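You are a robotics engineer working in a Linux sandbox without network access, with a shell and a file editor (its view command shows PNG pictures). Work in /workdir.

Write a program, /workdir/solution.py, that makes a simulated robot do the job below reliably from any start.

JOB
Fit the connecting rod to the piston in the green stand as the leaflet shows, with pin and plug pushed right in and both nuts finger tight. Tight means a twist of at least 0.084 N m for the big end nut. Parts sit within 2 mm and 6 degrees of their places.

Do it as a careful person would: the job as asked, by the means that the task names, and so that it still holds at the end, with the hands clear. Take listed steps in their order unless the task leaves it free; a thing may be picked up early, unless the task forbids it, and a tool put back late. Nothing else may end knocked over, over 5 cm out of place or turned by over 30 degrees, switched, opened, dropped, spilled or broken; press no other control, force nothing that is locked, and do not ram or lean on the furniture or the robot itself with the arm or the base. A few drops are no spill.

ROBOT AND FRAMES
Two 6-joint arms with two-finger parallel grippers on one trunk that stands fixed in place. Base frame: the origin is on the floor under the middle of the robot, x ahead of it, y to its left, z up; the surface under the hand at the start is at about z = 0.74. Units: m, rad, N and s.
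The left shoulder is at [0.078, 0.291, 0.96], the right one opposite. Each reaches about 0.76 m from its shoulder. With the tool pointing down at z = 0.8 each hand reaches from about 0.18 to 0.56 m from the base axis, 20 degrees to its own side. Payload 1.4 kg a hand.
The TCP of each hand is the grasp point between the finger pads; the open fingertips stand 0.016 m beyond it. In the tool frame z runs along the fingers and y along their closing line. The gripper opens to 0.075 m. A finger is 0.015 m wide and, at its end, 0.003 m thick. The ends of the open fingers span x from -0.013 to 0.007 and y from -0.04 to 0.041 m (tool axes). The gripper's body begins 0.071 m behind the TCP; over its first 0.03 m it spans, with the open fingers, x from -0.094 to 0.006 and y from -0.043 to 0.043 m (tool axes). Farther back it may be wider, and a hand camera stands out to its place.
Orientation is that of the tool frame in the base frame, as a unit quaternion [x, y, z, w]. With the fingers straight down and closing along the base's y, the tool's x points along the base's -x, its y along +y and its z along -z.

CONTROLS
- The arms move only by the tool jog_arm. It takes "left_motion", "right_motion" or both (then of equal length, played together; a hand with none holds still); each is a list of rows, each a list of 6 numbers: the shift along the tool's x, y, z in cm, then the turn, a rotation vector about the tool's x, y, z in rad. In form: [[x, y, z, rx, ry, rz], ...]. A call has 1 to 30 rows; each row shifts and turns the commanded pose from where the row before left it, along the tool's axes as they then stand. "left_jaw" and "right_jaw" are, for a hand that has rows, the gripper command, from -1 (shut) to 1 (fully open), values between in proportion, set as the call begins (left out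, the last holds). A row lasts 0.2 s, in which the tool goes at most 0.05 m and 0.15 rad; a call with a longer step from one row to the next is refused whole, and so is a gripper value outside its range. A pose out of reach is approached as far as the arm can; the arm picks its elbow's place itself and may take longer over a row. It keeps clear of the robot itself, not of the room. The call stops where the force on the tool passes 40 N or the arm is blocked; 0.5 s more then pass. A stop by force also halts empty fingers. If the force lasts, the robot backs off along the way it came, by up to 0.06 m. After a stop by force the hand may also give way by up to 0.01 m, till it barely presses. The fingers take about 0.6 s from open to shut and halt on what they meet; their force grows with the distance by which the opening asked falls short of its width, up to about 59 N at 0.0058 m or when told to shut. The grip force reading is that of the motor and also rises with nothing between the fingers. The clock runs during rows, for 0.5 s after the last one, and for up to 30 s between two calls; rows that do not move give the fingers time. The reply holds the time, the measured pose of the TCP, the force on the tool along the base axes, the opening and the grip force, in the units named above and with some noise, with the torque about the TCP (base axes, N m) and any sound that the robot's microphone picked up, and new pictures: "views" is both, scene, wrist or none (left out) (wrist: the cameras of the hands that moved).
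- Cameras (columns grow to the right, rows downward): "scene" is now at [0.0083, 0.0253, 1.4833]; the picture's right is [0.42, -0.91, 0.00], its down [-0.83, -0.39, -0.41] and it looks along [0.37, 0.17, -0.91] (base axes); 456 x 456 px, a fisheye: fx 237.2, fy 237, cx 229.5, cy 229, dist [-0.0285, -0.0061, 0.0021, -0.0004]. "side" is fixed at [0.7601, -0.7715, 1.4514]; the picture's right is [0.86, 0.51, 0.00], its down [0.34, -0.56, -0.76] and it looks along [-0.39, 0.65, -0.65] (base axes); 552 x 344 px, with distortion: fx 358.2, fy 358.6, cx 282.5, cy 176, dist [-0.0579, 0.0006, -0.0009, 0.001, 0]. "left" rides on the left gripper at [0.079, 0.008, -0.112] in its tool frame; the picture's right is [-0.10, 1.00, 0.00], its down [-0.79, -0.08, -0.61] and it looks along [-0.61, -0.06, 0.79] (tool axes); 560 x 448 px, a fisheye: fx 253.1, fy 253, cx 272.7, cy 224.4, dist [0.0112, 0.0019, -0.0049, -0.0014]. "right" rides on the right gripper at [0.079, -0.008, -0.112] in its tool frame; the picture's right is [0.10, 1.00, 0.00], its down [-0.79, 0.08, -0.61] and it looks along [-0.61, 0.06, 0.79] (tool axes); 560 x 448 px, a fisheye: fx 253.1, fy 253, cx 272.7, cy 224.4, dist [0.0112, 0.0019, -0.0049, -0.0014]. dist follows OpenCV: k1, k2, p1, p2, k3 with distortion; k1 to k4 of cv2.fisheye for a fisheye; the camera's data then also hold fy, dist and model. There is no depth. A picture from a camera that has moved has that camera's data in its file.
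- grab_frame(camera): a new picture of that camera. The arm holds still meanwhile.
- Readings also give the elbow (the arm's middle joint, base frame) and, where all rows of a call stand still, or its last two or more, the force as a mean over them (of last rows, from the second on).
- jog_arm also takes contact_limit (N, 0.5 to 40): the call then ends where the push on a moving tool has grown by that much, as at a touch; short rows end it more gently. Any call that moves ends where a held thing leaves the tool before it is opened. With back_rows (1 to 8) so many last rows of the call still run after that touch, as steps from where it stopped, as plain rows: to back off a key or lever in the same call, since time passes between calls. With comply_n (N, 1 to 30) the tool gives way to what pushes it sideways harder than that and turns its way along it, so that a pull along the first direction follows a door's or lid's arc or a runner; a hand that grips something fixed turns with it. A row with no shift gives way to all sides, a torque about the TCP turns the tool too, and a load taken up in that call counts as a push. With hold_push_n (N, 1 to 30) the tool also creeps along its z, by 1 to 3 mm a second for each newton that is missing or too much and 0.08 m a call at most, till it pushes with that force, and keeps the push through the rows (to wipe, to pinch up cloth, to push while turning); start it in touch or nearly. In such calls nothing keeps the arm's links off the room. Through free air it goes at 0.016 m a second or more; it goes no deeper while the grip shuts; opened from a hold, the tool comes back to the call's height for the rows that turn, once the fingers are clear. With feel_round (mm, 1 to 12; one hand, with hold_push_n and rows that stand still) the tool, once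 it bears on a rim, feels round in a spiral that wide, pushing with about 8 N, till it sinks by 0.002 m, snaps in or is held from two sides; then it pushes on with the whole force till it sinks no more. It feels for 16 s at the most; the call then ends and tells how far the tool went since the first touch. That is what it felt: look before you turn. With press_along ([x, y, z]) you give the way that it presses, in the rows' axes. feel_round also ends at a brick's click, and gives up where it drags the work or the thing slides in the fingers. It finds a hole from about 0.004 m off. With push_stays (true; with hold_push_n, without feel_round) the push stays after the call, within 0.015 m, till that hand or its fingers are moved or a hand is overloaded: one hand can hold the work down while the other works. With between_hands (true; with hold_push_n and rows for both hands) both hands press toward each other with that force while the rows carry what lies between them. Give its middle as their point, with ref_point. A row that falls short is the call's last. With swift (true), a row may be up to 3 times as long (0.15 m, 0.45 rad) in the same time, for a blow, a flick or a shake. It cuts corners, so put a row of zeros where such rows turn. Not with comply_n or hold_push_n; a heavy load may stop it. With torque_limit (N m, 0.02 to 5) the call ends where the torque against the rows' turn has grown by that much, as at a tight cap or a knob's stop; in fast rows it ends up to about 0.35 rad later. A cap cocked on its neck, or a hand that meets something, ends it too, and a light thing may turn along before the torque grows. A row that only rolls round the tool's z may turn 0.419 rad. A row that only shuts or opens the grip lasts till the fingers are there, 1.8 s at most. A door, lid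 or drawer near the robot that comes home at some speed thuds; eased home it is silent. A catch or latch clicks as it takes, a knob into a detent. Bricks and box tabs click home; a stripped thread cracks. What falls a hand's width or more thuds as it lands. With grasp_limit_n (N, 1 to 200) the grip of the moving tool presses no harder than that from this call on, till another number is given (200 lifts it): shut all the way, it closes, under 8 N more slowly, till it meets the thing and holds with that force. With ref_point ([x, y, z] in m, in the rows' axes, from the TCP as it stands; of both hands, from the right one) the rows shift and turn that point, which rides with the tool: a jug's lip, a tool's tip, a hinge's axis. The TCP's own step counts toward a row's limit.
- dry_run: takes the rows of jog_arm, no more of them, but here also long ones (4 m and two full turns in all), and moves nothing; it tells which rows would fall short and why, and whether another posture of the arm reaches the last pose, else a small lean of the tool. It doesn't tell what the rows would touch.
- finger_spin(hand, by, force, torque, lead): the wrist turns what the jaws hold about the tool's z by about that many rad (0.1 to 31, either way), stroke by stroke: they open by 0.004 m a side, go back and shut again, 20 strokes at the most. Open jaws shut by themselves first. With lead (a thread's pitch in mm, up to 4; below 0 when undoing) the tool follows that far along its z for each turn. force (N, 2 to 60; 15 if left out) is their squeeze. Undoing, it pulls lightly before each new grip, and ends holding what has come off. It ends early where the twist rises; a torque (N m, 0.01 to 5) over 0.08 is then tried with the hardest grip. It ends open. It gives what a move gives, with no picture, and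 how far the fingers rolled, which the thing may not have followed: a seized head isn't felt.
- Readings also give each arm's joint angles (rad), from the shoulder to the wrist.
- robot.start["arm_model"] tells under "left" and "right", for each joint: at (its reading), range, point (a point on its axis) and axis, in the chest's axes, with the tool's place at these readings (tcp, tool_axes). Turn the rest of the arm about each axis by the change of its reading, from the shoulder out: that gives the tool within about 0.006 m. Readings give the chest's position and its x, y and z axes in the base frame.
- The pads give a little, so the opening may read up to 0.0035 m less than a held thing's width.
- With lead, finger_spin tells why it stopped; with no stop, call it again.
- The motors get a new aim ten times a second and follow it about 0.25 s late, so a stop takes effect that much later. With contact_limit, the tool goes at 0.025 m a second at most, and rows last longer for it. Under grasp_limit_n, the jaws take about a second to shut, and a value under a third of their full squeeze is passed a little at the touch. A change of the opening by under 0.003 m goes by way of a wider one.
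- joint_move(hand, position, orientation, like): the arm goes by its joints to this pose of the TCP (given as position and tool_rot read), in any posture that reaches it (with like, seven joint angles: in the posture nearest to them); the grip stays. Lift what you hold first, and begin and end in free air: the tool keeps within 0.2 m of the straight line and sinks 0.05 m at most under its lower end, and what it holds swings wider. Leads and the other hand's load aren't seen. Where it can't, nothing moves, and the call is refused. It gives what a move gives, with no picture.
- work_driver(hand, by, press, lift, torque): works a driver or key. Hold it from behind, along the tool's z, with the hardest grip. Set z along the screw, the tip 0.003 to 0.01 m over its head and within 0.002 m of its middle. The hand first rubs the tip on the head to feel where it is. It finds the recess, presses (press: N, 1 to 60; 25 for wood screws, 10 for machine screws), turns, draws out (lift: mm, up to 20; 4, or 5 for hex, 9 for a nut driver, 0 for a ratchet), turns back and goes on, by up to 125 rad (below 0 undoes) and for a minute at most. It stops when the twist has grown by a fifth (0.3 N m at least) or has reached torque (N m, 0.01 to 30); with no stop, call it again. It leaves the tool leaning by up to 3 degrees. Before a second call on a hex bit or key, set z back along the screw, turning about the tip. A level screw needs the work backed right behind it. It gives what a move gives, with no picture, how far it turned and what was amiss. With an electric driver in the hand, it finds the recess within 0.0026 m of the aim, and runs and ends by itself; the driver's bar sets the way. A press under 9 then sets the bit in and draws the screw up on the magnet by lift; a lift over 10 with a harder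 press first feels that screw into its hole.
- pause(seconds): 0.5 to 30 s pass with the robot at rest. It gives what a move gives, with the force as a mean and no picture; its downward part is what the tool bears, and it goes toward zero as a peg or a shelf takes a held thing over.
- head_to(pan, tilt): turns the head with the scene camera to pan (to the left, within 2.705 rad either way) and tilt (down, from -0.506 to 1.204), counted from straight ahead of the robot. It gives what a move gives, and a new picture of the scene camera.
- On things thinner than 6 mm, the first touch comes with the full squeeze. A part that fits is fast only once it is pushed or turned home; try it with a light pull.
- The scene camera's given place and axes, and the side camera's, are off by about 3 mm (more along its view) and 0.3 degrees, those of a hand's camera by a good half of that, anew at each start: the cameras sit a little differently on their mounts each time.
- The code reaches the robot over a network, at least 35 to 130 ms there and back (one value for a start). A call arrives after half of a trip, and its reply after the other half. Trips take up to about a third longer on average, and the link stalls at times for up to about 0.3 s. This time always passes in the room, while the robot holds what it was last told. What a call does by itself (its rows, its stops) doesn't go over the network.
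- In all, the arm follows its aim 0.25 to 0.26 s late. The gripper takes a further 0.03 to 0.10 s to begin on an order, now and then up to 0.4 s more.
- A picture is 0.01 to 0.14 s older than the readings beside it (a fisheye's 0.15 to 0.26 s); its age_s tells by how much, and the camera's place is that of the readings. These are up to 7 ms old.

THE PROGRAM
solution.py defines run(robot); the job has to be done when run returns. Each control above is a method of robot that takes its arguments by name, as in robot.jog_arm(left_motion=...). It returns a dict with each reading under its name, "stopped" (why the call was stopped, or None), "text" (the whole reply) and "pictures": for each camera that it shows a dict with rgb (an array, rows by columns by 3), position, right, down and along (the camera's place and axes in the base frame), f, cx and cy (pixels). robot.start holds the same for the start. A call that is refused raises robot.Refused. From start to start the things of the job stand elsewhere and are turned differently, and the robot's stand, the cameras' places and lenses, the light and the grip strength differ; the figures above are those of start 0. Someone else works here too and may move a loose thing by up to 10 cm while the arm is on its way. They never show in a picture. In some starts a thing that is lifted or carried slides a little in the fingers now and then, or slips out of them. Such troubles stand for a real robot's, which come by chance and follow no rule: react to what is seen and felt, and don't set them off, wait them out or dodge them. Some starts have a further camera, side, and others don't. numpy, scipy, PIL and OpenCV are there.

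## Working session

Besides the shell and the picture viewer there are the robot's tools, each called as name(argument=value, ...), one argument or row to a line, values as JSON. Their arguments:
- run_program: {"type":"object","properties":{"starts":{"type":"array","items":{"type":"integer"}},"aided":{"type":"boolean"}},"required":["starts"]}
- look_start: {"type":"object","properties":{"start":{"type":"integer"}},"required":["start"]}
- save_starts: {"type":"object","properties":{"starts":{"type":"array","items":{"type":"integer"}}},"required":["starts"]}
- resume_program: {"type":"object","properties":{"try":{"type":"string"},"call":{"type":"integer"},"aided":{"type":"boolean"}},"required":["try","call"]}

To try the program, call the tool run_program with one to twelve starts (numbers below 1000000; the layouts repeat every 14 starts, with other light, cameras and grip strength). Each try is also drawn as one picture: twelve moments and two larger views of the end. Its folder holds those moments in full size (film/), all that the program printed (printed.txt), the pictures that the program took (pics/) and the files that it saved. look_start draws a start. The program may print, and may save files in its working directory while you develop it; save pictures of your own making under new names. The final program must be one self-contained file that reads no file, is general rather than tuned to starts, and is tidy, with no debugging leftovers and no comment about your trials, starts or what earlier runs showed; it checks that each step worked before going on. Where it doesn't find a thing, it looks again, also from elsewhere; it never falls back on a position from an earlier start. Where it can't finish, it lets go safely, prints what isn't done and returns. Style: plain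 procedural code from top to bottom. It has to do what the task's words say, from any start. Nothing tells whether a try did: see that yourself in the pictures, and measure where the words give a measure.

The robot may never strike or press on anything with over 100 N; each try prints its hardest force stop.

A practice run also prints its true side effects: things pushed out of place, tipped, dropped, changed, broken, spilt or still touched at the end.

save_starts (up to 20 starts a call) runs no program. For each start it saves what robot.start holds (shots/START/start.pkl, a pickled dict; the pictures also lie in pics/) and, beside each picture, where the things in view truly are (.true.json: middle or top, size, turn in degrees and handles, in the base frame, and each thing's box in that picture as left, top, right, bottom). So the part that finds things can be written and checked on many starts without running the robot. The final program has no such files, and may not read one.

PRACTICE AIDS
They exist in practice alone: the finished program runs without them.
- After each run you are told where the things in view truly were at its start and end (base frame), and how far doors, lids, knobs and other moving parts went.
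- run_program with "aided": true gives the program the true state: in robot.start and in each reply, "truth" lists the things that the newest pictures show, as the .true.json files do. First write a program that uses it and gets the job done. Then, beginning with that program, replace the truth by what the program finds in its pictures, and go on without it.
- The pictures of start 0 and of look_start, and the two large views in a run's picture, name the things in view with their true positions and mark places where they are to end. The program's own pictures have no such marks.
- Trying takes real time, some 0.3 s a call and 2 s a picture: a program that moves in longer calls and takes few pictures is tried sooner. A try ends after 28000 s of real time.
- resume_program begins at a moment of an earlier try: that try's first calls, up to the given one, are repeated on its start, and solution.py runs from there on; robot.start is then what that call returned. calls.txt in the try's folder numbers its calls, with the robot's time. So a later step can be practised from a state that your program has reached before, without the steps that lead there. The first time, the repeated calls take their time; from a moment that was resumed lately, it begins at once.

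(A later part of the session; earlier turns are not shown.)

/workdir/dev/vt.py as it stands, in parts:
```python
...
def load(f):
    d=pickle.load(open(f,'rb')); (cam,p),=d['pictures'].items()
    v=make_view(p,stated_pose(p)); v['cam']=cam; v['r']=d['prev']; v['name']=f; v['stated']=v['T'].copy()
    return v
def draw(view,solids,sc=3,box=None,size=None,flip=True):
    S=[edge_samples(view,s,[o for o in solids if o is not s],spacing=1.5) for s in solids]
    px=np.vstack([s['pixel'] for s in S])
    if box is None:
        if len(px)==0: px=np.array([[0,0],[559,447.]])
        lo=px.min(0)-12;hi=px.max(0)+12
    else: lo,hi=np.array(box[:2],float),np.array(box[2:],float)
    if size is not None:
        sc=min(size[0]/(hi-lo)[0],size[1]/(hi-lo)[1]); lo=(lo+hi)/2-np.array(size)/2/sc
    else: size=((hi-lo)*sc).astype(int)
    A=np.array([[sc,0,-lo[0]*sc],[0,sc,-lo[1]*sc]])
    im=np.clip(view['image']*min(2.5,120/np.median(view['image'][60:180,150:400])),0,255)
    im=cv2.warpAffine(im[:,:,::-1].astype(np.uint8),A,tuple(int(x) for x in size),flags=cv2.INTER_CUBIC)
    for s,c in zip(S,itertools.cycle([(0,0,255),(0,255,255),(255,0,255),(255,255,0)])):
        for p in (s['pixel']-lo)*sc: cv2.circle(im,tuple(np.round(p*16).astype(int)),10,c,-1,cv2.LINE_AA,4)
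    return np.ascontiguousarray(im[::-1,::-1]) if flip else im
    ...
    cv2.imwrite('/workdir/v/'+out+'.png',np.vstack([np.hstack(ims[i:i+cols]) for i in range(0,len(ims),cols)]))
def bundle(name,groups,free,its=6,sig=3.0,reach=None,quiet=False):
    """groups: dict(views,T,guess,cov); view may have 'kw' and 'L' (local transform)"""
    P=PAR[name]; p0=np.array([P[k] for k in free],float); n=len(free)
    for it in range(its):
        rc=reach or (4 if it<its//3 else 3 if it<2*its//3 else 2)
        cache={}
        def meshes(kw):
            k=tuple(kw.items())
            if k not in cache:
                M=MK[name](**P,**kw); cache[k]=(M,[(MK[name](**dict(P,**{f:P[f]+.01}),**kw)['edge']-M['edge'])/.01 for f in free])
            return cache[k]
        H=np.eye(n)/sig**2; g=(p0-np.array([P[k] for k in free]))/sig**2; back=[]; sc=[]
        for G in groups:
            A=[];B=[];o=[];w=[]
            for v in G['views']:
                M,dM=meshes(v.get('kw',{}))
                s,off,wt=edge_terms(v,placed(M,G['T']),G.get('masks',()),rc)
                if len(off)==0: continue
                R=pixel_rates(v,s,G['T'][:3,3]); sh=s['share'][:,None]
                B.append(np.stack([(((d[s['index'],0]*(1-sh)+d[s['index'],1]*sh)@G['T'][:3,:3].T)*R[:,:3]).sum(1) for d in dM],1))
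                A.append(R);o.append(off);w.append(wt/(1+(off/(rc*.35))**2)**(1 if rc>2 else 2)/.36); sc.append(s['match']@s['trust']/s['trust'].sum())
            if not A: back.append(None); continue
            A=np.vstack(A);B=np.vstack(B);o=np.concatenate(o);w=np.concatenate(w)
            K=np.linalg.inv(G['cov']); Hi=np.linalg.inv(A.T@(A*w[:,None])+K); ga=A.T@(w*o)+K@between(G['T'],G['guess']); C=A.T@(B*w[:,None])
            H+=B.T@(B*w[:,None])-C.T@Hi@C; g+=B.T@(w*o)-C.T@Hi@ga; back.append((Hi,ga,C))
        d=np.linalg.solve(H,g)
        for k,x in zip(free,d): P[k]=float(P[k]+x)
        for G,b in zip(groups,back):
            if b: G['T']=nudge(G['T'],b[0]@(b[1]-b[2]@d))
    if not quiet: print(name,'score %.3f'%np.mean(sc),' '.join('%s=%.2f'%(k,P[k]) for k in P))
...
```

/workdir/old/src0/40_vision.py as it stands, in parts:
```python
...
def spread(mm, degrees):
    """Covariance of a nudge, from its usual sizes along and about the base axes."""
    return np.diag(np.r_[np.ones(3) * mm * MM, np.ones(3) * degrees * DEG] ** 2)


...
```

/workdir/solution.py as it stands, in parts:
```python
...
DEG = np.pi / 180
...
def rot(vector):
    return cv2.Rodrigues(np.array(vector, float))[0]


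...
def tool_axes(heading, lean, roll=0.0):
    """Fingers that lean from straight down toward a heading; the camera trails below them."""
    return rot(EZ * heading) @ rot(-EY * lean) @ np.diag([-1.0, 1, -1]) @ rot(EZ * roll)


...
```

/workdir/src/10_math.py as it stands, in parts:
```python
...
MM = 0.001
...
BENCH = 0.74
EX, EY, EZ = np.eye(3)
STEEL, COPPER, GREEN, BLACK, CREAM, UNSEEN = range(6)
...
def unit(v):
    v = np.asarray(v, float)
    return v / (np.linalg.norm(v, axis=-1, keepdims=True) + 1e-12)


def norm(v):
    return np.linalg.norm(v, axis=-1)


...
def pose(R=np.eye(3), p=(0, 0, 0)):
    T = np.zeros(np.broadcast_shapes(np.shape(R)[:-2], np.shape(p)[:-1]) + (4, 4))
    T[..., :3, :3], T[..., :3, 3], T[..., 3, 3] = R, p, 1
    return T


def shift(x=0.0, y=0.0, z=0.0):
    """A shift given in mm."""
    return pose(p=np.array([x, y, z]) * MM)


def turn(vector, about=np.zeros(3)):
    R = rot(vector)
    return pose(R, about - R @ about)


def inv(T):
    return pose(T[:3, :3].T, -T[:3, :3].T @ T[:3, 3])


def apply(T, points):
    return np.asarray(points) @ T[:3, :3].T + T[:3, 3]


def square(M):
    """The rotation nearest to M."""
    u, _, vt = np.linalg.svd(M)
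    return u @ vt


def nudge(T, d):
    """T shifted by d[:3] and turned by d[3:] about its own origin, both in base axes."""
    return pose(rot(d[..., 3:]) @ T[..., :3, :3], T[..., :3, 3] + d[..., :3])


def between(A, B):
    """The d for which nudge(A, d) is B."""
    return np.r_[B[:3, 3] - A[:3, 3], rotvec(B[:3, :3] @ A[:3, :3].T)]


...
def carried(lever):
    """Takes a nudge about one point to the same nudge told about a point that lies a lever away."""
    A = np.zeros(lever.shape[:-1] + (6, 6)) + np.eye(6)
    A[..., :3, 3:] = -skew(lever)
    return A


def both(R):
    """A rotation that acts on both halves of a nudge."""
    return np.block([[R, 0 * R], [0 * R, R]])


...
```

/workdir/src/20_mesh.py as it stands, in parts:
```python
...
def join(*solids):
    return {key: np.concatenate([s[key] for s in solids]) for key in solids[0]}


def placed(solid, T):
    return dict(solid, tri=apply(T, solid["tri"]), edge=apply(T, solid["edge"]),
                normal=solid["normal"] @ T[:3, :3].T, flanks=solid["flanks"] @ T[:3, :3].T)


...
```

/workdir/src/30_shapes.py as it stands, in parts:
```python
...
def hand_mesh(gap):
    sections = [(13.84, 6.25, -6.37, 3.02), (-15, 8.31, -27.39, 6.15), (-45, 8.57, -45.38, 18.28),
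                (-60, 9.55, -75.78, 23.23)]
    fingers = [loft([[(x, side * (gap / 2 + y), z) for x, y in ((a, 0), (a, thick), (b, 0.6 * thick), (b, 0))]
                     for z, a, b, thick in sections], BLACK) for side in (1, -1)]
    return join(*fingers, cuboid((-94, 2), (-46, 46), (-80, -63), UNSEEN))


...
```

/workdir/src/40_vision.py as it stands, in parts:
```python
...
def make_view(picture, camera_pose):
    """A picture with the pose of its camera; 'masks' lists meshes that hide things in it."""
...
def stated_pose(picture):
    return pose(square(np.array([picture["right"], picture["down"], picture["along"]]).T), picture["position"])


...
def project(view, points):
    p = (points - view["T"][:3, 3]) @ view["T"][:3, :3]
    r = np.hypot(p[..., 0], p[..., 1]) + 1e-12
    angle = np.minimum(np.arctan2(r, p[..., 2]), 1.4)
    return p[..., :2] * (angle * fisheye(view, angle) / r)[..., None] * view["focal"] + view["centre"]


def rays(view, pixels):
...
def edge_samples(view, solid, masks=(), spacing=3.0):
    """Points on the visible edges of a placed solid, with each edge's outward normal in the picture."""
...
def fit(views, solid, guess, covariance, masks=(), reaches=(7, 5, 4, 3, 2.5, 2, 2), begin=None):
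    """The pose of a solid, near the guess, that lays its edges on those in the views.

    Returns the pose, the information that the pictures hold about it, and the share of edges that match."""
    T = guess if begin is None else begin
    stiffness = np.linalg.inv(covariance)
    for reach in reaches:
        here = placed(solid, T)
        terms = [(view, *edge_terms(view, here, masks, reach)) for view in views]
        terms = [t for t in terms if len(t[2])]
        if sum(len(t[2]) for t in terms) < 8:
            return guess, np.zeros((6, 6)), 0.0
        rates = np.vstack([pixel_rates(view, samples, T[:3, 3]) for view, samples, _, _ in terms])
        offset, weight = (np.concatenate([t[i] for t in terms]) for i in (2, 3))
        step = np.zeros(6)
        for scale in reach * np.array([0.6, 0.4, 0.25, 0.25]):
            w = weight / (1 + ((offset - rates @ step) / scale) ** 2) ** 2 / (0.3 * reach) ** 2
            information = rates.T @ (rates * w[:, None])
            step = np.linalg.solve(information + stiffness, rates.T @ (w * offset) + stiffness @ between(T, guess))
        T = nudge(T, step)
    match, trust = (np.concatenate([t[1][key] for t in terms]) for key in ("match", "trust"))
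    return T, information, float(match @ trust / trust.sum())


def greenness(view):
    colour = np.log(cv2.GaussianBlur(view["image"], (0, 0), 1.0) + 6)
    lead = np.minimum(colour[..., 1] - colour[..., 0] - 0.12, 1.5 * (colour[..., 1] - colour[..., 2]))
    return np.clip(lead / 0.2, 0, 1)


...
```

```bash
cd /workdir; cat > src/50_arm.py <<'E'
# ---------------------------------------------------------------- the arms' geometry

# What an arm's readings may be off by, as usual value and spread: per joint an offset, a scale, a sag per N m
# and a play; then a nudge of the hand on its wrist and one of the arm on its foot.
ERROR_MEAN = np.r_[np.zeros(12), 0, 1.4, 1, 4, 9, 0, -2.4, -1.3, -0.5, -1.1, -1.2, -1.6, np.zeros(12)] * 1e-3
ERROR_SPREAD = np.r_[20, 20, 20, 35, 35, 35, [4] * 6, 0.1, 0.6, 1, 6, 5, 1, [0.6] * 6,
                     [1.5] * 3, [4] * 3, [6] * 3, [20] * 3] * 1e-3


def make_arm(start, hand):
    """Link lengths and joint limits, with the joints counted alike on both arms."""
    model = start["arm_model"][hand]
    real = [0, 1, 3, 4, 5, 6]
    point = np.array(model["point"])[real] + start["chest position"]
    axis = np.array(model["axis"])[real]
    tool = pose(square(np.array(model["tool_axes"]).T), np.add(model["tcp"], start["chest position"]))
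    wrist = point[4] + axis[4] * ((point[5] - point[4]) @ axis[4])
    arm = dict(hand=hand, base=np.r_[point[0, :2], point[1, 2]], wrist=apply(inv(tool), wrist),
               links=[norm((point[1] - point[0])[:2]), norm(point[2] - point[1]), norm(point[3] - point[2]),
                      norm(wrist - point[3])], limits=np.zeros((6, 2)))
    q = ideal_joints(arm, tool)[0]
    sense = np.sign((skeleton(arm, q)[2] * axis).sum(1))
    room = np.array(model["range"])[real] - np.array(model["at"])[real, None]
    arm["limits"] = np.sort(q[:, None] + sense[:, None] * room, axis=1)
    arm["limits"][2, 0] = 0.2
    arm.update(error=ERROR_MEAN.copy(), way=np.zeros(6), gap=75.0, holds=None)
    return arm


def skeleton(arm, q):
    """Tool poses as read, joint places and joint axes, for joint angles of any leading shape."""
    q = np.asarray(q)[..., None]
    out = np.cos(q[..., 0, :]) * EX + np.sin(q[..., 0, :]) * EY
    side = np.cross(EZ, out)
    places = [arm["base"] + 0 * out, arm["base"] + arm["links"][0] * out]
    for i in (1, 2, 3):
        pitch = q[..., 1:i + 1, :].sum(-2)
        link = np.sin(pitch) * out + np.cos(pitch) * EZ
        places.append(places[-1] + arm["links"][i] * link)
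    under = np.cross(side, link)
    z = np.cos(q[..., 4, :]) * link - np.sin(q[..., 4, :]) * side
    x = np.cos(q[..., 5, :]) * under + np.sin(q[..., 5, :]) * np.cross(z, under)
    R = np.stack([x, np.cross(z, x), z], -1)
    return (pose(R, places[-1] - R @ arm["wrist"]), np.stack(places + places[-1:], -2),
            np.stack([EZ + 0 * out, side, side, side, under, z], -2))


def ideal_joints(arm, T):
    """Joint angles for tool poses as read, and the angle to spare at the nearest limit (below 0: out of reach)."""
    inset, upper, fore, last = arm["links"]
    wrist = T[..., :3, 3] + T[..., :3, :3] @ arm["wrist"] - arm["base"]
    out = unit(wrist * [1, 1, 0])
    side = np.cross(EZ, out)
    x, z = T[..., :3, 0], T[..., :3, 2]
    swing = np.arcsin(np.clip(-(z * side).sum(-1), -1, 1))
    pitch = np.pi - np.arctan2((z * out).sum(-1), -z[..., 2])
    under = np.cos(pitch)[..., None] * out - np.sin(pitch)[..., None] * EZ
    roll = np.arctan2((x * np.cross(z, under)).sum(-1), (x * under).sum(-1))
    r = norm(wrist[..., :2]) - inset - last * np.sin(pitch)
    h = wrist[..., 2] - last * np.cos(pitch)
    stretch = (r * r + h * h - upper ** 2 - fore ** 2) / (2 * upper * fore)
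    elbow = np.arccos(np.clip(stretch, -1, 1))
    lift = np.arctan2(r, h) - np.arctan2(fore * np.sin(elbow), upper + fore * np.cos(elbow))
    q = np.stack([np.arctan2(out[..., 1], out[..., 0]), lift, elbow, pitch - lift - elbow, swing, roll], -1)
    return q, np.minimum(q - arm["limits"][:, 0], arm["limits"][:, 1] - q).min(-1)


def statics(arm, q):
    """The tool's pose as read, how each joint nudges it, and the torque of the arm's weight on each joint."""
    T, places, axes = skeleton(arm, q)
    rates = np.concatenate([np.cross(axes, T[..., None, :3, 3] - places), axes], -1).swapaxes(-1, -2)
    grip = T[..., None, :3, :] @ [-0.04, 0, -0.08, 1]
    centres = np.concatenate([(places[..., :5, :] + places[..., 1:, :]) / 2, grip], -2)
    borne = np.triu(np.ones((6, 6))) * [0, 14.7, 9.8, 4.4, 3.4, 5.9]
    moment = borne @ centres - borne.sum(1)[:, None] * places
    return T, rates, (np.cross(moment, -EZ) * axes).sum(-1)


def error_rates(arm, q, way):
    """The tool's pose as read, and how each of the arm's errors nudges the true one away from it."""
    T, rates, weight = statics(arm, q)
    factors = [np.ones(6), q - [0, 0.8, 1.2, 0.5, 0, 0], weight, way]
    return T, np.concatenate([*(rates * f[..., None, :] for f in factors), both(T[..., :3, :3]),
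                              carried(T[..., :3, 3] - arm["base"])], -1)


def tool_at(arm, q=None):
    """The true pose of the tool, now or at other joint readings."""
    T, rates = error_rates(arm, arm["q"] if q is None else q, arm["way"])
    return nudge(T, rates @ arm["error"])


def joints_for(arm, T, way=np.zeros(6)):
    """The joint readings at which the tool truly has these poses, and the angle to spare."""
    q, spare = ideal_joints(arm, T)
    for _ in range(2):
        q, spare = ideal_joints(arm, nudge(T, -error_rates(arm, q, way)[1] @ arm["error"]))
    return q, spare


def friction_lag(arm, q, way):
    """How far each joint trails its command while it turns this way."""
    weight = statics(arm, q)[2]
    band = np.array([4, 6, 10, 10, 9.5, 10.5]) + np.array([0, 1.7, 0.9, 6.4, 10, 0]) * np.abs(weight)
    return (band * way + [0, -2.5, -2.5, 0, 0, 0]) * 1e-3


E
cat > src/55_belief.py <<'E'
# ---------------------------------------------------------------- what is known, and how well
# One covariance covers the errors of both arms and a nudge of every thing. The stand sets the frame.

THINGS = ("stand", "piston", "rod", "pin", "plug", "shell", "cap", "nut 1", "nut 2", "block")


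class Unfinished(Exception):
    """A step did not work."""


def slot(name):
    """Where an arm or a thing sits in the covariance."""
    n = len(ERROR_MEAN)
    if name in HANDS:
        return slice(n * HANDS.index(name), n * HANDS.index(name) + n)
    return slice(2 * n + 6 * THINGS.index(name), 2 * n + 6 * THINGS.index(name) + 6)


def kind(name):
    return name.split()[0]


def read_pose(reply, hand):
    return pose(Rotation.from_quat(reply[hand + "_tool_rot"]).as_matrix(), reply[hand + "_position"])


def take_readings(job, reply):
    for hand in HANDS:
        arm = job[hand]
        arm["read"] = read_pose(reply, hand)
        arm["q"] = ideal_joints(arm, arm["read"])[0]
        arm["gap"] = reply[hand + "_finger_gap"] / MM


def make_job(robot):
    variance = np.r_[ERROR_SPREAD, ERROR_SPREAD, np.zeros(6 * len(THINGS))] ** 2
    job = dict(robot=robot, cov=np.diag(variance), at={}, furniture=[], random=np.random.default_rng(0))
    for hand in HANDS:
        job[hand] = make_arm(robot.start, hand)
        job[hand]["mount"] = inv(read_pose(robot.start, hand)) @ stated_pose(robot.start["pictures"][hand])
    take_readings(job, robot.start)
    return job


def holder(job, name):
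    return next((job[hand] for hand in HANDS if job[hand]["holds"] == name), None)


def where(job, name):
    arm = holder(job, name)
    return tool_at(arm) @ arm["grip"] if arm else job["at"][name]


def believe(job, name, T, covariance):
    """Start afresh with a thing that no hand holds."""
    job["at"][name] = T
    job["cov"][slot(name)] = job["cov"][:, slot(name)] = 0
    job["cov"][slot(name), slot(name)] = covariance


def others(job, name):
    """The meshes of the known things that may hide this one."""
    return [placed(MESH[kind(other)], where(job, other)) for other in job["at"] if other != name]


def look(job, arm):
    """A new picture from a hand's camera."""
    picture = job["robot"].grab_frame(camera=arm["hand"])["pictures"][arm["hand"]]
    view = make_view(picture, tool_at(arm) @ arm["mount"])
    view["arm"] = arm
    return aimed(job, view)


def aimed(job, view):
    """The view with its camera and the hands in it where they are now believed to be."""
    view["T"] = tool_at(view["arm"]) @ view["arm"]["mount"]
    view["masks"] = [placed(hand_mesh(job[hand]["gap"] + more), tool_at(job[hand]) @ shift(x, 0, 1))
                     for hand in HANDS for more, x in ((-2, -1), (2, 1))]
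    return view


def sight(job, view, name, least=0.45):
    """Fit a resting thing in a hand's picture and, if it matches, learn from that about it and the arm."""
    arm, guess, solid = aimed(job, view)["arm"], job["at"][name], MESH[kind(name)]
    T, rates = error_rates(arm, arm["q"], arm["way"])
    carry = carried(guess[:3, 3] - T[:3, 3])
    H = np.zeros((6, len(job["cov"])))
    H[:, slot(name)], H[:, slot(arm["hand"])] = np.eye(6), -carry @ rates
    before = H @ job["cov"] @ H.T + spread(0.35, 0.11, carry)
    found, information, score = search(view, solid, guess, before, others(job, name))
    if score >= least:
        after = np.linalg.inv(np.linalg.inv(before) + information)
        gain = job["cov"] @ H.T @ np.linalg.inv(before)
        step = gain @ between(guess, found)
        job["cov"] -= gain @ (before - after) @ gain.T
        for hand in HANDS:
            job[hand]["error"] += step[slot(hand)]
        for other in job["at"]:
            job["at"][other] = nudge(job["at"][other], step[slot(other)])
    return score >= least


def sight_held(job, view, covariance):
    """Fit the held thing in its own hand's picture; the covariance is in the thing's axes."""
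    arm = aimed(job, view)["arm"]
    name = arm["holds"]
    guess = where(job, name)
    axes = both(guess[:3, :3])
    found, _, score = search(view, MESH[kind(name)], guess, axes @ covariance @ axes.T, others(job, name))
    if score >= 0.4:
        arm["grip"] = inv(tool_at(arm)) @ found
    return score >= 0.4


E
cat > src/60_motion.py <<'E'
# ---------------------------------------------------------------- keeping clear

def hand_balls(gap):
    """Balls (x, y, z, radius) that fill a gripper and its camera, in the tool's frame."""
    balls = [(84, 0, -119, 21)] + [(x, 0, -116, 8) for x in (0, 20, 40, 60)]
    balls += [(-44, 0, z, 34) for z in (-100, -130, -160)]
    balls += [(x, y, -78, 16) for x in (-82, -57, -32, -6) for y in (-32, 0, 32)]
    for z, r, back in ((12, 1.8, -7), (4, 2, -13), (-5, 2.5, -20), (-15, 3, -27), (-29, 6, -36), (-44, 9, -46),
                       (-60, 11, -76)):
        balls += [(x, side * (gap / 2 + r), z, r) for side in (1, -1)
                  for x in np.linspace(back + r, 7 - r, 2 + -back // 18)]
    return np.array(balls) * MM


def box_balls(name):
    """Balls that fill a thing's boxes, in its own frame."""
    balls = []
    for low, high in np.array(BOXES[kind(name)], float):
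        r = (high - low).min() / 2
        rows = [np.linspace(a + r, b - r, int(np.ceil((b - a) / r / 1.2 - 0.7))) for a, b in zip(low, high)]
        balls += [(*centre, r) for centre in itertools.product(*rows)]
    return np.array(balls) * MM


def load_balls(arm, gap=None):
    """The balls of a hand together with what it holds."""
    balls = hand_balls(arm["gap"] if gap is None else gap)
    if not arm["holds"]:
        return balls
    held = box_balls(arm["holds"])
    return np.vstack([balls, np.c_[apply(arm["grip"], held[:, :3]), held[:, 3]]])


def arm_balls(arm, q, balls):
    """Centres and radii of the hand's balls and of balls along the links, at joint readings."""
    T, places = tool_at(arm, q), skeleton(arm, q)[1]
    hand = np.einsum("...ij,nj->...ni", T[..., :3, :3], balls[:, :3]) + T[..., None, :3, 3]
    share = np.linspace(0.2, 1, 5)[:, None]
    links = [places[..., [i], :] * (1 - share) + places[..., [i + 1], :] * share for i in (1, 2)]
    return np.concatenate([hand, *links, places[..., [4], :]], -2), np.r_[balls[:, 3], [0.05] * 10, 0.042]


def clearance(job, arm, q, balls, ignore=()):
    """How far the arm keeps from the bench, the things on it and the other arm, at joint readings."""
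    centres, radii = arm_balls(arm, q, balls)
    room = (centres[..., 2] - BENCH - radii).min(-1) + ("bench" in ignore)
    boxes = job["furniture"] + [(T, box) for name, T in job["at"].items() for box in BOXES[kind(name)]
                                if name not in ignore and not holder(job, name)]
    for T, (low, high) in boxes:
        outside = np.abs(apply(inv(T), centres) - np.add(low, high) / 2 * MM) - np.subtract(high, low) / 2 * MM
        room = np.minimum(room, (norm(np.maximum(outside, 0)) + np.minimum(outside.max(-1), 0) - radii).min(-1))
    other = job[HANDS[1 - HANDS.index(arm["hand"])]]
    for centre, radius in zip(*arm_balls(other, other["q"], load_balls(other)[:20])):
        room = np.minimum(room, (norm(centres - centre) - radii - radius - 0.03).min(-1))
    return room


def joint_line(a, b, step):
    return np.linspace(a, b, int(np.abs((b - a) * [1.4, 1.4, 1, 1, 1, 0.8]).max() / step) + 2)[1:]


def free_path(job, arm, goal, balls, margin=0.025):
    """Joint rows to the goal that keep a margin, or as much of it as the two ends allow."""
    start, random = arm["q"], job["random"]
    ends = clearance(job, arm, np.array([start, goal]), balls)
    for attempt in range(200):
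        rise, stray = min(0.015 * attempt, 0.2) * random.uniform(0.3, 1, 2), min(0.006 * attempt, 0.35)
        bases = [[(start + goal) / 2], [start, goal], [start], [goal]][attempt % 4] if attempt else []
        vias = [np.clip(q + up * np.array([0, -3.2, 1.6, 1, 0, 0]) + random.normal(0, stray, 6),
                        *(arm["limits"] + [0.1, -0.1]).T) for q, up in zip(bases, rise)]
        legs = list(itertools.pairwise([start, *vias, goal]))
        fine = np.vstack([joint_line(a, b, 0.04) for a, b in legs])
        tips = skeleton(arm, np.vstack([start, fine]))[0][:, :3, 3]
        gone = np.cumsum(norm(np.diff(tips, axis=0)))
        need = np.minimum(ends[0] + 0.15 * gone, ends[1] + 0.15 * (gone[-1] - gone)) - 0.004
        near_trunk = norm(tips[:, :2]).min() < 0.24
        if not near_trunk and (clearance(job, arm, fine, balls) >= np.minimum(need, margin)).all():
            return np.vstack([joint_line(a, b, 0.11) for a, b in legs])
    raise Unfinished("no free way for the %s arm" % arm["hand"])


# ---------------------------------------------------------------- moving

def anchor(job, arm):
    """Command the pose that the arm reads, so that the commanded pose is known."""
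    T = arm["command"] = arm["read"]
    take_readings(job, job["robot"].joint_move(hand=arm["hand"], position=T[:3, 3].tolist(),
                                               orientation=Rotation.from_matrix(T[:3, :3]).as_quat().tolist()))


def send(job, arm, commands, gap=None, wait=0, rest=0, **options):
    """Play commanded tool poses, with still rows before and after them. False if the arm was stopped."""
    hand, rows = arm["hand"], [[0.0] * 6] * wait
    for goal in commands:
        step = between(arm["command"], goal)
        n = int(max(norm(step[:3]) / 0.048, norm(step[3:]) / 0.145)) + 1
        for i in range(n):
            R = nudge(arm["command"], step * i / n)[:3, :3]
            rows.append(np.r_[100 * step[:3] @ R / n, step[3:] @ R / n].tolist())
        arm["command"] = goal
    if gap is not None:
        options[hand + "_jaw"] = float(np.clip(gap / 37.5 - 1, -1, 1))
    for first in range(0, len(rows), 30):
        reply = job["robot"].jog_arm(**{hand + "_motion": rows[first:first + 30]}, **options)
        take_readings(job, reply)
        if reply["stopped"]:
            arm["command"] = arm["read"]
            return False
        if "out of reach" in reply["text"]:
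            anchor(job, arm)
            return False
    return True


def ways_along(arm, rows):
    """For each row of joint angles, the way in which each joint has last turned."""
    ways, way, last = [], arm["way"], arm["q"]
    for q in rows:
        way, last = np.clip(way + (q - last) / 0.002, -1, 1), q
        ways.append(way)
    return np.array(ways)


def run_joints(job, arm, rows, **options):
    """Take the joints through these readings, commanding each one ahead by its friction."""
    ways = ways_along(arm, rows)
    ahead = np.clip(rows + friction_lag(arm, rows, ways), *(arm["limits"] + [0.01, -0.01]).T)
    arm["way"] = ways[-1]
    return send(job, arm, skeleton(arm, ahead)[0], **options)


def follow(job, arm, poses, **options):
    """Take the tool through these true poses."""
    poses = np.array(poses)
    rows, spare = joints_for(arm, poses, ways_along(arm, joints_for(arm, poses, arm["way"])[0]))
    if spare.min() < -0.12:
        raise Unfinished("the %s arm does not reach" % arm["hand"])
    return run_joints(job, arm, rows, **options)


def line(A, B, mm):
    """Poses from A to B, about so many mm apart."""
    step = between(A, B)
    n = int(max(norm(step[:3]), 0.1 * norm(step[3:])) / (mm * MM)) + 1
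    return [nudge(A, step * (i + 1) / n) for i in range(n)]


def travel(job, arm, T, gap=None):
    """Go to a true pose by a free way."""
    goal, spare = joints_for(arm, T)
    if spare < -0.05:
        raise Unfinished("the %s arm does not reach" % arm["hand"])
    balls = load_balls(arm) if gap is None else np.vstack([load_balls(arm), hand_balls(gap)])
    for _ in range(3):
        if run_joints(job, arm, free_path(job, arm, goal, balls), gap=gap, rest=1):
            return
    raise Unfinished("the %s arm was stopped on its way" % arm["hand"])


def settle(job, arm, T, axes, within, tries=6, way=None):
    """Bring the tool to a true pose in free air, to within so many mm along the given axes.

    The joints stick, so each try backs them off a little and runs them in again from the same side."""
    if way is None:
        way = np.where(joints_for(arm, T)[0] > arm["q"], 1.0, -1.0)
    goal, bias = joints_for(arm, T, way)[0], np.zeros(6)
    for attempt in range(tries):
        back = np.array([0.6, 1, 0.8, 0.6, 0.4, 0.2, 0])[:, None] * way * [0.012, 0.02, 0.025, 0.025, 0.025, 0.025]
        run_joints(job, arm, goal + bias - back)
        miss = norm(axes @ between(T, tool_at(arm))[:3]) / MM
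        if miss < within:
            break
        bias += (goal - arm["q"]) / (attempt + 1.5)
    return miss


def rest_pose(arm):
    side = 1 if arm["hand"] == "left" else -1
    return tool_at(arm, np.array([0.95 * side, 0.05, 1.5, 1.35, 0, 0]))


def park(job, arm):
    if norm(between(tool_at(arm), rest_pose(arm))[:3]) > 0.03:
        travel(job, arm, rest_pose(arm))


E
python3 - <<'E'
s=open('/workdir/src/40_vision.py').read()
a=s.index('def greenness')
s=s[:a]+'''def search(view, solid, guess, covariance, masks):
    """Like fit, from several beginnings where the guess may be many pixels off."""
    middle = apply(guess, solid["edge"].mean((0, 1)))
    pixel = project(view, middle)
    rates = (project(view, middle + 1e-4 * np.eye(3)) - pixel).T / 1e-4 @ carried(middle - guess[:3, 3])[:3]
    doubt = np.sqrt(np.linalg.eigvalsh(rates @ covariance @ rates.T)[-1])
    masks = [m for m in masks if overlap(view, placed(solid, guess), m, 3 * doubt + 8)]
    if doubt < 2.5:
        return fit([view], solid, guess, covariance, masks, reaches=(5, 4, 3, 2.5, 2, 2))
    steps = likely_shifts(view, edge_samples(view, placed(solid, guess), masks), int(min(3 * doubt, 60)))
    fits = [fit([view], solid, guess, covariance, masks, begin=swung(view, guess, pixel, step)) for step in steps]
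    return max(fits, key=lambda f: f[2] - 0.004 * between(guess, f[0]) @ np.linalg.solve(covariance, between(guess, f[0])))


def overlap(view, a, b, border):
    a, b = project(view, a["edge"][:, 0]), project(view, b["edge"][:, 0])
    return (a.min(0) < b.max(0) + border).all() and (b.min(0) < a.max(0) + border).all()


def edge_maps(view):
    """For each of six directions, how clearly the picture has an edge across it."""
    if "edges" not in view:
        image = cv2.GaussianBlur(view["image"], (0, 0), 0.8)
        dx, dy = (cv2.Sobel(image, cv2.CV_32F, *order) / 8 for order in ((1, 0), (0, 1)))
        xx, xy, yy = (dx * dx).sum(2), (dx * dy).sum(2), (dy * dy).sum(2)
        floor = 3 * (1 + view["grain"]) ** 2
        view["edges"] = [cv2.GaussianBlur(np.float32((np.cos(a) * (xx - yy) + np.sin(a) * 2 * xy) / (xx + yy + floor)),
                                          (0, 0), 1.0) for a in np.arange(6) * np.pi / 3]
    return view["edges"]


def gathered(shade, pixels, weights, reach):
    """For each shift up to the reach, what the weighted pixels gather from a one-channel image."""
    spots = np.round(pixels).astype(int)
    low = spots.min(0)
    stamp = np.zeros(np.ptp(spots, axis=0)[::-1] + 1, np.float32)
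    np.add.at(stamp, tuple((spots - low).T[::-1]), weights)
    size = np.array(stamp.shape[::-1]) + 2 * reach
    patch = cv2.warpAffine(shade, np.c_[np.eye(2), reach - low], tuple(map(int, size)), flags=cv2.INTER_NEAREST)
    return cv2.matchTemplate(patch, stamp, cv2.TM_CCORR)


def likely_shifts(view, samples, reach):
    """No shift, and the two shifts (px) that lay the samples best on the picture's edges."""
    sector = np.round(np.arctan2(*samples["normal"].T[::-1]) / (np.pi / 6)).astype(int) % 6
    total = np.zeros((2 * reach + 1,) * 2, np.float32)
    for i in np.unique(sector):
        total += gathered(edge_maps(view)[i], samples["pixel"][sector == i], 1.0, reach)
    steps = [np.zeros(2)]
    for _ in range(2):
        at = cv2.minMaxLoc(total)[3]
        cv2.circle(total, at, 6, -1e9, -1)
        steps += [np.subtract(at, reach)] * int(norm(np.subtract(at, reach)) > 3)
    return steps


def swung(view, T, pixel, step):
    """T swung about the camera so that what showed at a pixel shows a step away."""
    a, b = rays(view, np.array([pixel, pixel + step]))
    return turn(unit(np.cross(a, b)) * np.arccos(min(a @ b, 1)), view["T"][:3, 3]) @ T


'''
s=s.replace('''            information = rates.T @ (rates * w[:, None])
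            step = np.linalg.solve(information + stiffness, rates.T @ (w * offset) + stiffness @ between(T, guess))''','''            information = rates.T @ (rates * w[:, None])
            step = np.linalg.solve(information + stiffness, rates.T @ (w * offset) + stiffness @ between(T, guess))''')
open('/workdir/src/40_vision.py','w').write(s)
E
cat > dev/lib.py <<'E'
import pickle,glob,json,os,sys,time
for f in sorted(glob.glob('/workdir/src/*.py')): exec(compile(open(f).read(),f,'exec'))
np.set_printoptions(precision=1,suppress=True,linewidth=220)
_s=open('/workdir/dev/vt.py').read(); exec(_s[_s.index('def draw'):_s.index('def bundle')])
E
cat > dev/t1.py <<'E'
from lib import *
import lib
class Fake:
    def grab_frame(self,camera): return self.d
_search=lib.search
def spy(view,solid,guess,cov,masks):
    r=_search(view,solid,guess,cov,masks); out.append('%.2f/%.1f'%(r[2],norm((apply(guess,[0,0,.1])-apply(r[0],[0,0,.1]))*1e3))); return r
lib.search=spy
for s in (0,14,42,56,70):
    R=Fake(); R.start=pickle.load(open('../shots/0/start.pkl','rb')); job=make_job(R)
    believe(job,'stand',shift(570,0,740),spread(0,0)); believe(job,'piston',shift(570,0,740),spread(.3,[0,0,2]))
    for h in HANDS:
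        arm=job[h]; vs=[]
        for f in sorted(glob.glob(f'../runs/006_start{s}/own_{h[0]}*.pkl')):
            d=pickle.load(open(f,'rb')); p=d['pictures'][h]; arm['mount']=inv(read_pose(d['prev'],h))@stated_pose(p); vs.append((make_view(p,arm['mount']),d['prev'][h+'_finger_gap']*1e3))
        o=[]
        for v,g in vs[::2]:
            T,I,sc=fit([dict(v,only=BLACK)],hand_mesh(g),np.eye(4),spread(1.7,.17,carried(-arm['mount'][:3,3]))); o.append((T[:3,3]*1e3,round(sc,2)))
        arm['mount']=inv(T)@arm['mount']; out=[]; t0=time.time()
        for f in sorted(glob.glob(f'../runs/006_start{s}/stand_{h[0]}*.pkl'))[::-1]:
            R.d=pickle.load(open(f,'rb')); take_readings(job,R.d['prev']); arm['way']=np.sign(R.d['prev']['dq'])
            sight(job,look(job,arm),'stand')
        print(s,h,o,'%.0fs'%(time.time()-t0),' '.join(out))
E
cd dev; python3 t1.py
```

```text
0 left [(array([ 1.3, -1. ,  0.3]), 0.52), (array([ 0.2, -1.2,  2.7]), 0.8)] 9s 0.78/18.5 0.73/1.0 0.79/0.6 0.80/0.6 0.75/1.9 0.79/0.5 0.78/2.0 0.75/1.0 0.77/0.6 0.76/0.9 0.82/0.9 0.75/0.4 0.70/1.6 0.79/0.3 0.65/2.7 0.77/1.0 0.72/3.1 0.80/0.8 0.68/1.3 0.83/1.3
0 right [(array([-1.4, -0.2, -1.7]), 0.51), (array([-2.1,  0.1, -0.4]), 0.77)] 9s 0.75/11.6 0.74/0.8 0.72/3.1 0.71/2.5 0.65/1.2 0.70/0.5 0.69/1.2 0.69/0.3 0.71/1.1 0.68/0.4 0.70/0.6 0.78/0.8 0.72/0.5 0.72/1.6 0.72/0.7 0.72/0.6 0.71/0.5 0.74/0.4 0.73/0.6 0.72/0.9
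14 left [(array([ 0.2, -0.4,  1.8]), 0.55), (array([ 0.5, -0.5,  2. ]), 0.79)] 9s 0.68/8.3 0.72/0.9 0.69/4.7 0.71/1.0 0.65/1.7 0.63/0.9 0.77/0.9 0.66/0.6 0.67/0.8 0.71/1.0 0.66/1.2 0.58/1.0 0.72/1.2 0.62/0.6 0.74/0.7 0.75/0.5 0.70/0.8 0.69/0.4 0.67/0.7 0.75/0.6
14 right [(array([-0. , -0.2,  0.1]), 0.48), (array([-0.2, -0.7,  0.7]), 0.72)] 10s 0.60/8.3 0.71/5.8 0.56/2.6 0.59/2.1 0.54/1.0 0.58/3.6 0.58/0.7 0.63/0.8 0.61/1.8 0.53/1.6 0.64/0.9 0.54/1.3 0.63/1.3 0.57/0.6 0.59/0.9 0.60/1.7 0.60/1.1 0.66/0.4 0.54/0.6 0.53/1.2
42 left [(array([ 1.8, -2.4, -0.7]), 0.53), (array([ 3.4, -2.4, -3. ]), 0.8)] 9s 0.72/14.8 0.79/1.8 0.64/1.1 0.76/0.9 0.73/0.6 0.77/1.2 0.77/1.4 0.71/1.6 0.79/1.1 0.71/0.4 0.78/0.8 0.78/2.0 0.72/1.2 0.76/0.9 0.74/0.2 0.73/0.6 0.78/1.0 0.76/1.6 0.76/0.5 0.76/0.6
42 right [(array([ 0. , -2.3, -0.8]), 0.52), (array([ 0.2, -2.3, -0.3]), 0.79)] 9s 0.74/11.0 0.79/4.1 0.79/1.4 0.74/1.3 0.76/1.3 0.72/1.7 0.75/2.5 0.81/0.4 0.82/1.7 0.75/1.6 0.75/0.8 0.71/0.7 0.75/0.7 0.74/0.4 0.78/0.2 0.81/0.5 0.78/0.3 0.78/0.6 0.75/1.1 0.78/0.8
56 left [(array([ 1.2, -0.6,  0.1]), 0.57), (array([ 3.2, -0.5, -2.4]), 0.8)] 10s 0.83/14.5 0.81/1.3 0.81/1.0 0.75/1.5 0.77/2.7 0.84/0.8 0.85/0.9 0.82/0.6 0.81/1.8 0.83/1.1 0.82/0.3 0.79/0.6 0.85/0.9 0.81/0.7 0.83/0.6 0.77/0.3 0.82/0.6 0.85/0.5 0.82/0.3 0.84/0.5
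56 right [(array([-0.6, -2.4, -0.2]), 0.55), (array([-0.1, -2.4, -0.3]), 0.78)] 10s 0.84/5.8 0.85/3.8 0.82/5.6 0.84/1.6 0.85/1.0 0.76/1.3 0.85/0.9 0.79/2.6 0.86/1.4 0.80/1.0 0.77/0.7 0.76/1.5 0.78/0.7 0.80/1.2 0.79/0.7 0.83/0.5 0.75/0.5 0.76/0.2 0.83/0.5 0.79/0.6
70 left [(array([-0.6, -0.8, -0.4]), 0.56), (array([-1.7, -0.9,  1.4]), 0.82)] 9s 0.76/15.1 0.84/3.8 0.78/2.8 0.81/0.6 0.80/0.7 0.84/1.8 0.85/0.7 0.83/1.1 0.78/0.8 0.80/0.9 0.87/0.8 0.83/0.9 0.81/0.7 0.83/0.5 0.82/1.1 0.79/0.4 0.80/0.8 0.83/0.3 0.81/1.5 0.71/0.5
70 right [(array([-2. , -1.1, -1.1]), 0.5), (array([-4. , -0.6,  2.6]), 0.76)] 9s 0.75/12.2 0.77/4.7 0.76/2.2 0.75/0.3 0.75/0.8 0.76/0.7 0.74/0.3 0.73/1.6 0.75/1.4 0.75/2.5 0.73/1.6 0.72/2.3 0.76/1.1 0.72/1.3 0.72/0.6 0.75/1.1 0.72/0.3 0.75/0.4 0.73/1.9 0.74/0.4
```

```bash
cd /workdir; python3 - <<'E'
s=open('src/60_motion.py').read()
s=s.replace('''    if gap is not None:
        options[hand''','''    rows += [[0.0] * 6] * rest
    if gap is not None:
        options[hand''')
open('src/60_motion.py','w').write(s)
E
cat > dev/practice.py <<'E'
import pickle, time, os, copy
np.set_printoptions(precision=1, suppress=True, linewidth=200)
DEV = dict(n=0, t0=time.time(), truth={}, clock=0)
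def log(*a):
    with open('log.txt', 'a') as f: print('[%d %.0fs %.0fs]' % (DEV['n'], DEV['clock'], time.time() - DEV['t0']), *a, file=f)
def state(job): return copy.deepcopy({k: v for k, v in job.items() if k != 'robot'})
class Spy:
    def __init__(s, robot): s.r = robot; s.start = robot.start; s.Refused = robot.Refused
    def __getattr__(s, name):
        def call(**kw):
            r = getattr(s.r, name)(**kw); DEV['n'] += 1
            if 'clock' in r: DEV['clock'] = r['clock']; DEV['last'] = r
            if r.get('truth'): DEV['truth'] = r['truth']
            if r.get('pictures') and 'job' in DEV:
                pickle.dump(dict(pictures=r['pictures'], truth=r.get('truth'), job=state(DEV['job'])), open('p%04d.pkl' % DEV['n'], 'wb'))
            extra = [l for l in r['text'].split('\n') if not l.startswith(('left_', 'right_', 'clock', 'chest', 'head pan'))] if name != 'grab_frame' and name != 'head_to' else []
            if r['stopped'] or extra: log('NOTE', name, r['stopped'], ' | '.join(extra)[:300])
            return r
        return call
_make_job = make_job
def make_job(robot):
    DEV['job'] = _make_job(Spy(robot)); return DEV['job']
def checkpoint(job, name):
    pickle.dump(state(job), open('ck_%s.pkl' % name, 'wb')); log('CHECKPOINT', name)
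_search = search
def search(view, solid, guess, cov, masks):
    r = _search(view, solid, guess, cov, masks)
    log('  fit', [k for k in MESH if MESH[k] is solid], '%.2f' % r[2], between(guess, r[0]) * 1e3)
    return r
_settle = settle
def settle(job, arm, T, *a, **k):
    n = DEV['n']; r = _settle(job, arm, T, *a, **k); log('  settle', DEV['n'] - n, between(T, tool_at(arm)) * 1e3); return r
E
cat > dev/build.sh <<'E'
#!/bin/bash
cd /workdir; cat src/*.py "$@" > solution.py; python3 -c "import ast;ast.parse(open('solution.py').read())" && wc -l solution.py
E
chmod +x dev/build.sh
cat > dev/x1.py <<'E'
NAMES = {'connecting rod': 'rod', 'gudgeon pin': 'pin', 'pin plug': 'plug', 'bearing shell': 'shell', 'rod cap': 'cap', 'big end nut': 'nut', 'pin block': 'block', 'engine piston': 'piston'}
def run(robot):
    job = make_job(robot); robot = job['robot']
    try: print(len(open('/workdir/dev/par.json').read()))
    except Exception as e: print(e)
    for h in HANDS: anchor(job, job[h])
    for h in HANDS: park(job, job[h])
    seen = {}
    for pan in (-.7, .7, 0):
        robot.head_to(pan=pan, tilt=.9); r = robot.grab_frame(camera='scene')
        for t in r['truth']: seen[(t['name'], tuple(t['centre']))] = t
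    pickle.dump(list(seen.values()), open('seen.pkl', 'wb'))
    for t in seen.values():
        T = pose(rot(EZ * (t['yaw'] + 90) * DEG), [*t['centre'][:2], BENCH])
        if t['name'] == 'engine piston': job['at']['stand'] = job['at']['piston'] = T
    job['furniture'] = [(job['at']['stand'], ((130, -600, 0), (400, 600, 300))), (job['at']['stand'], ((-300, -600, 0), (400, 600, 30)))]
    for t in seen.values():
        if NAMES.get(t['name']) not in ('rod', 'shell', 'cap', 'nut', 'block', 'piston'): continue
        p = np.array(t['centre']); arm = job['left' if p[1] > 0 else 'right']; park(job, job['right' if p[1] > 0 else 'left'])
        az = np.arctan2(*(p - arm['base'])[1::-1])
        for lean in range(0, 70, 5):
            R = tool_axes(az, lean * DEG); T = pose(R, p - R @ (arm['mount'][:3, 3] + rot(-EY * 12 * DEG) @ EZ * .24))
            q, sp = joints_for(arm, T)
            if sp > .1 and clearance(job, arm, q, hand_balls(75)) > .03:
                try: travel(job, arm, T); look(job, arm); log(t['name'], lean)
                except Unfinished as e: log(e)
                break
        else: log('no view', t['name'])
    if abs(job['at']['stand'][0, 3] - .57) < .002 and abs(job['at']['stand'][1, 3] - .1) < .002:
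        park(job, job['left']); arm = job['right']; job['furniture'].pop()
        for k in range(12):
            T = pose(tool_axes(20 * DEG, 48 * DEG), np.array([.6, -.15, .93]) + job['random'].normal(0, .01, 3))
            travel(job, arm, shift(-10, 0, 20) @ T, gap=0); settle(job, arm, T, np.eye(3)[:2], .5)
        T = pose(tool_axes(0, 45 * DEG), (.5, -.42, .775)); travel(job, arm, T, gap=0)
        for dz in list(range(0, 66, 5)):
            follow(job, arm, [shift(z=-dz) @ T], rest=3)
            log('press', dz, between(T, tool_at(arm)) * 1e3, (ideal_joints(arm, arm['command'])[0] - arm['q']) * 1e3, DEV['last']['right_mean force'])
        for dy in list(range(0, 40, 8)):
            follow(job, arm, [shift(0, dy, -40) @ T], rest=3)
            log('side', dy, between(T, tool_at(arm)) * 1e3, (ideal_joints(arm, arm['command'])[0] - arm['q']) * 1e3, DEV['last']['right_mean force'])
        follow(job, arm, [T])
E
dev/build.sh dev/practice.py dev/x1.py
cat > dev/fake.py <<'E'
import pickle,sys,os,glob,json,numpy as np
from scipy.spatial.transform import Rotation
class Fake:
    class Refused(Exception): pass
    def __init__(s,n):
        s.start=pickle.load(open('/workdir/shots/%d/start.pkl'%n,'rb')); s.r={k:v for k,v in s.start.items() if k!='pictures'}; s.r['text']=''
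        s.truth=json.load(open(glob.glob('/workdir/shots/%d/pics/*scene*.true.json'%n)[0]))['things']
    def jog_arm(s,**k):
        for h in('left','right'):
            R=Rotation.from_quat(s.r[h+'_tool_rot']); p=np.array(s.r[h+'_position'])
            for row in k.get(h+'_motion',[]):
                p=p+R.apply(row[:3])/100; R=R*Rotation.from_rotvec(row[3:]); s.r['clock']+=.2
            s.r[h+'_tool_rot']=R.as_quat(); s.r[h+'_position']=p; s.r[h+'_mean force']=0
        return dict(s.r)
    def joint_move(s,**k): return dict(s.r)
    head_to=joint_move
    def grab_frame(s,camera): return dict(stopped=None,text='',truth=s.truth,pictures={camera:s.start['pictures'][camera]})
os.makedirs('/tmp/fk',exist_ok=True); os.chdir('/tmp/fk'); os.system('rm -f *')
g={}; exec(compile(open('/workdir/solution.py').read(),'/workdir/solution.py','exec'),g); g['run'](Fake(int(sys.argv[1]))); os.system('cut -c1-150 log.txt | head -20')
E
python3 dev/fake.py 2
```

```text
970 solution.py
[1 0s 0s] NOTE joint_move None 
[2 0s 0s] NOTE joint_move None 
[3 3s 0s] NOTE jog_arm None 
[4 8s 0s] NOTE jog_arm None 
[11 11s 0s] NOTE jog_arm None 
[12 11s 0s] connecting rod 0
[13 13s 0s] NOTE jog_arm None 
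[14 13s 0s] bearing shell 0
[15 15s 0s] NOTE jog_arm None 
[16 15s 0s] rod cap 15
[17 19s 1s] NOTE jog_arm None 
[18 23s 1s] NOTE jog_arm None 
[19 23s 1s] big end nut 25
[20 24s 1s] NOTE jog_arm None 
[21 24s 1s] big end nut 30
[22 25s 1s] NOTE jog_arm None 
[23 25s 1s] pin block 0
[24 29s 1s] NOTE jog_arm None 
[25 33s 1s] NOTE jog_arm None 
[26 33s 1s] engine piston 55
2372
```

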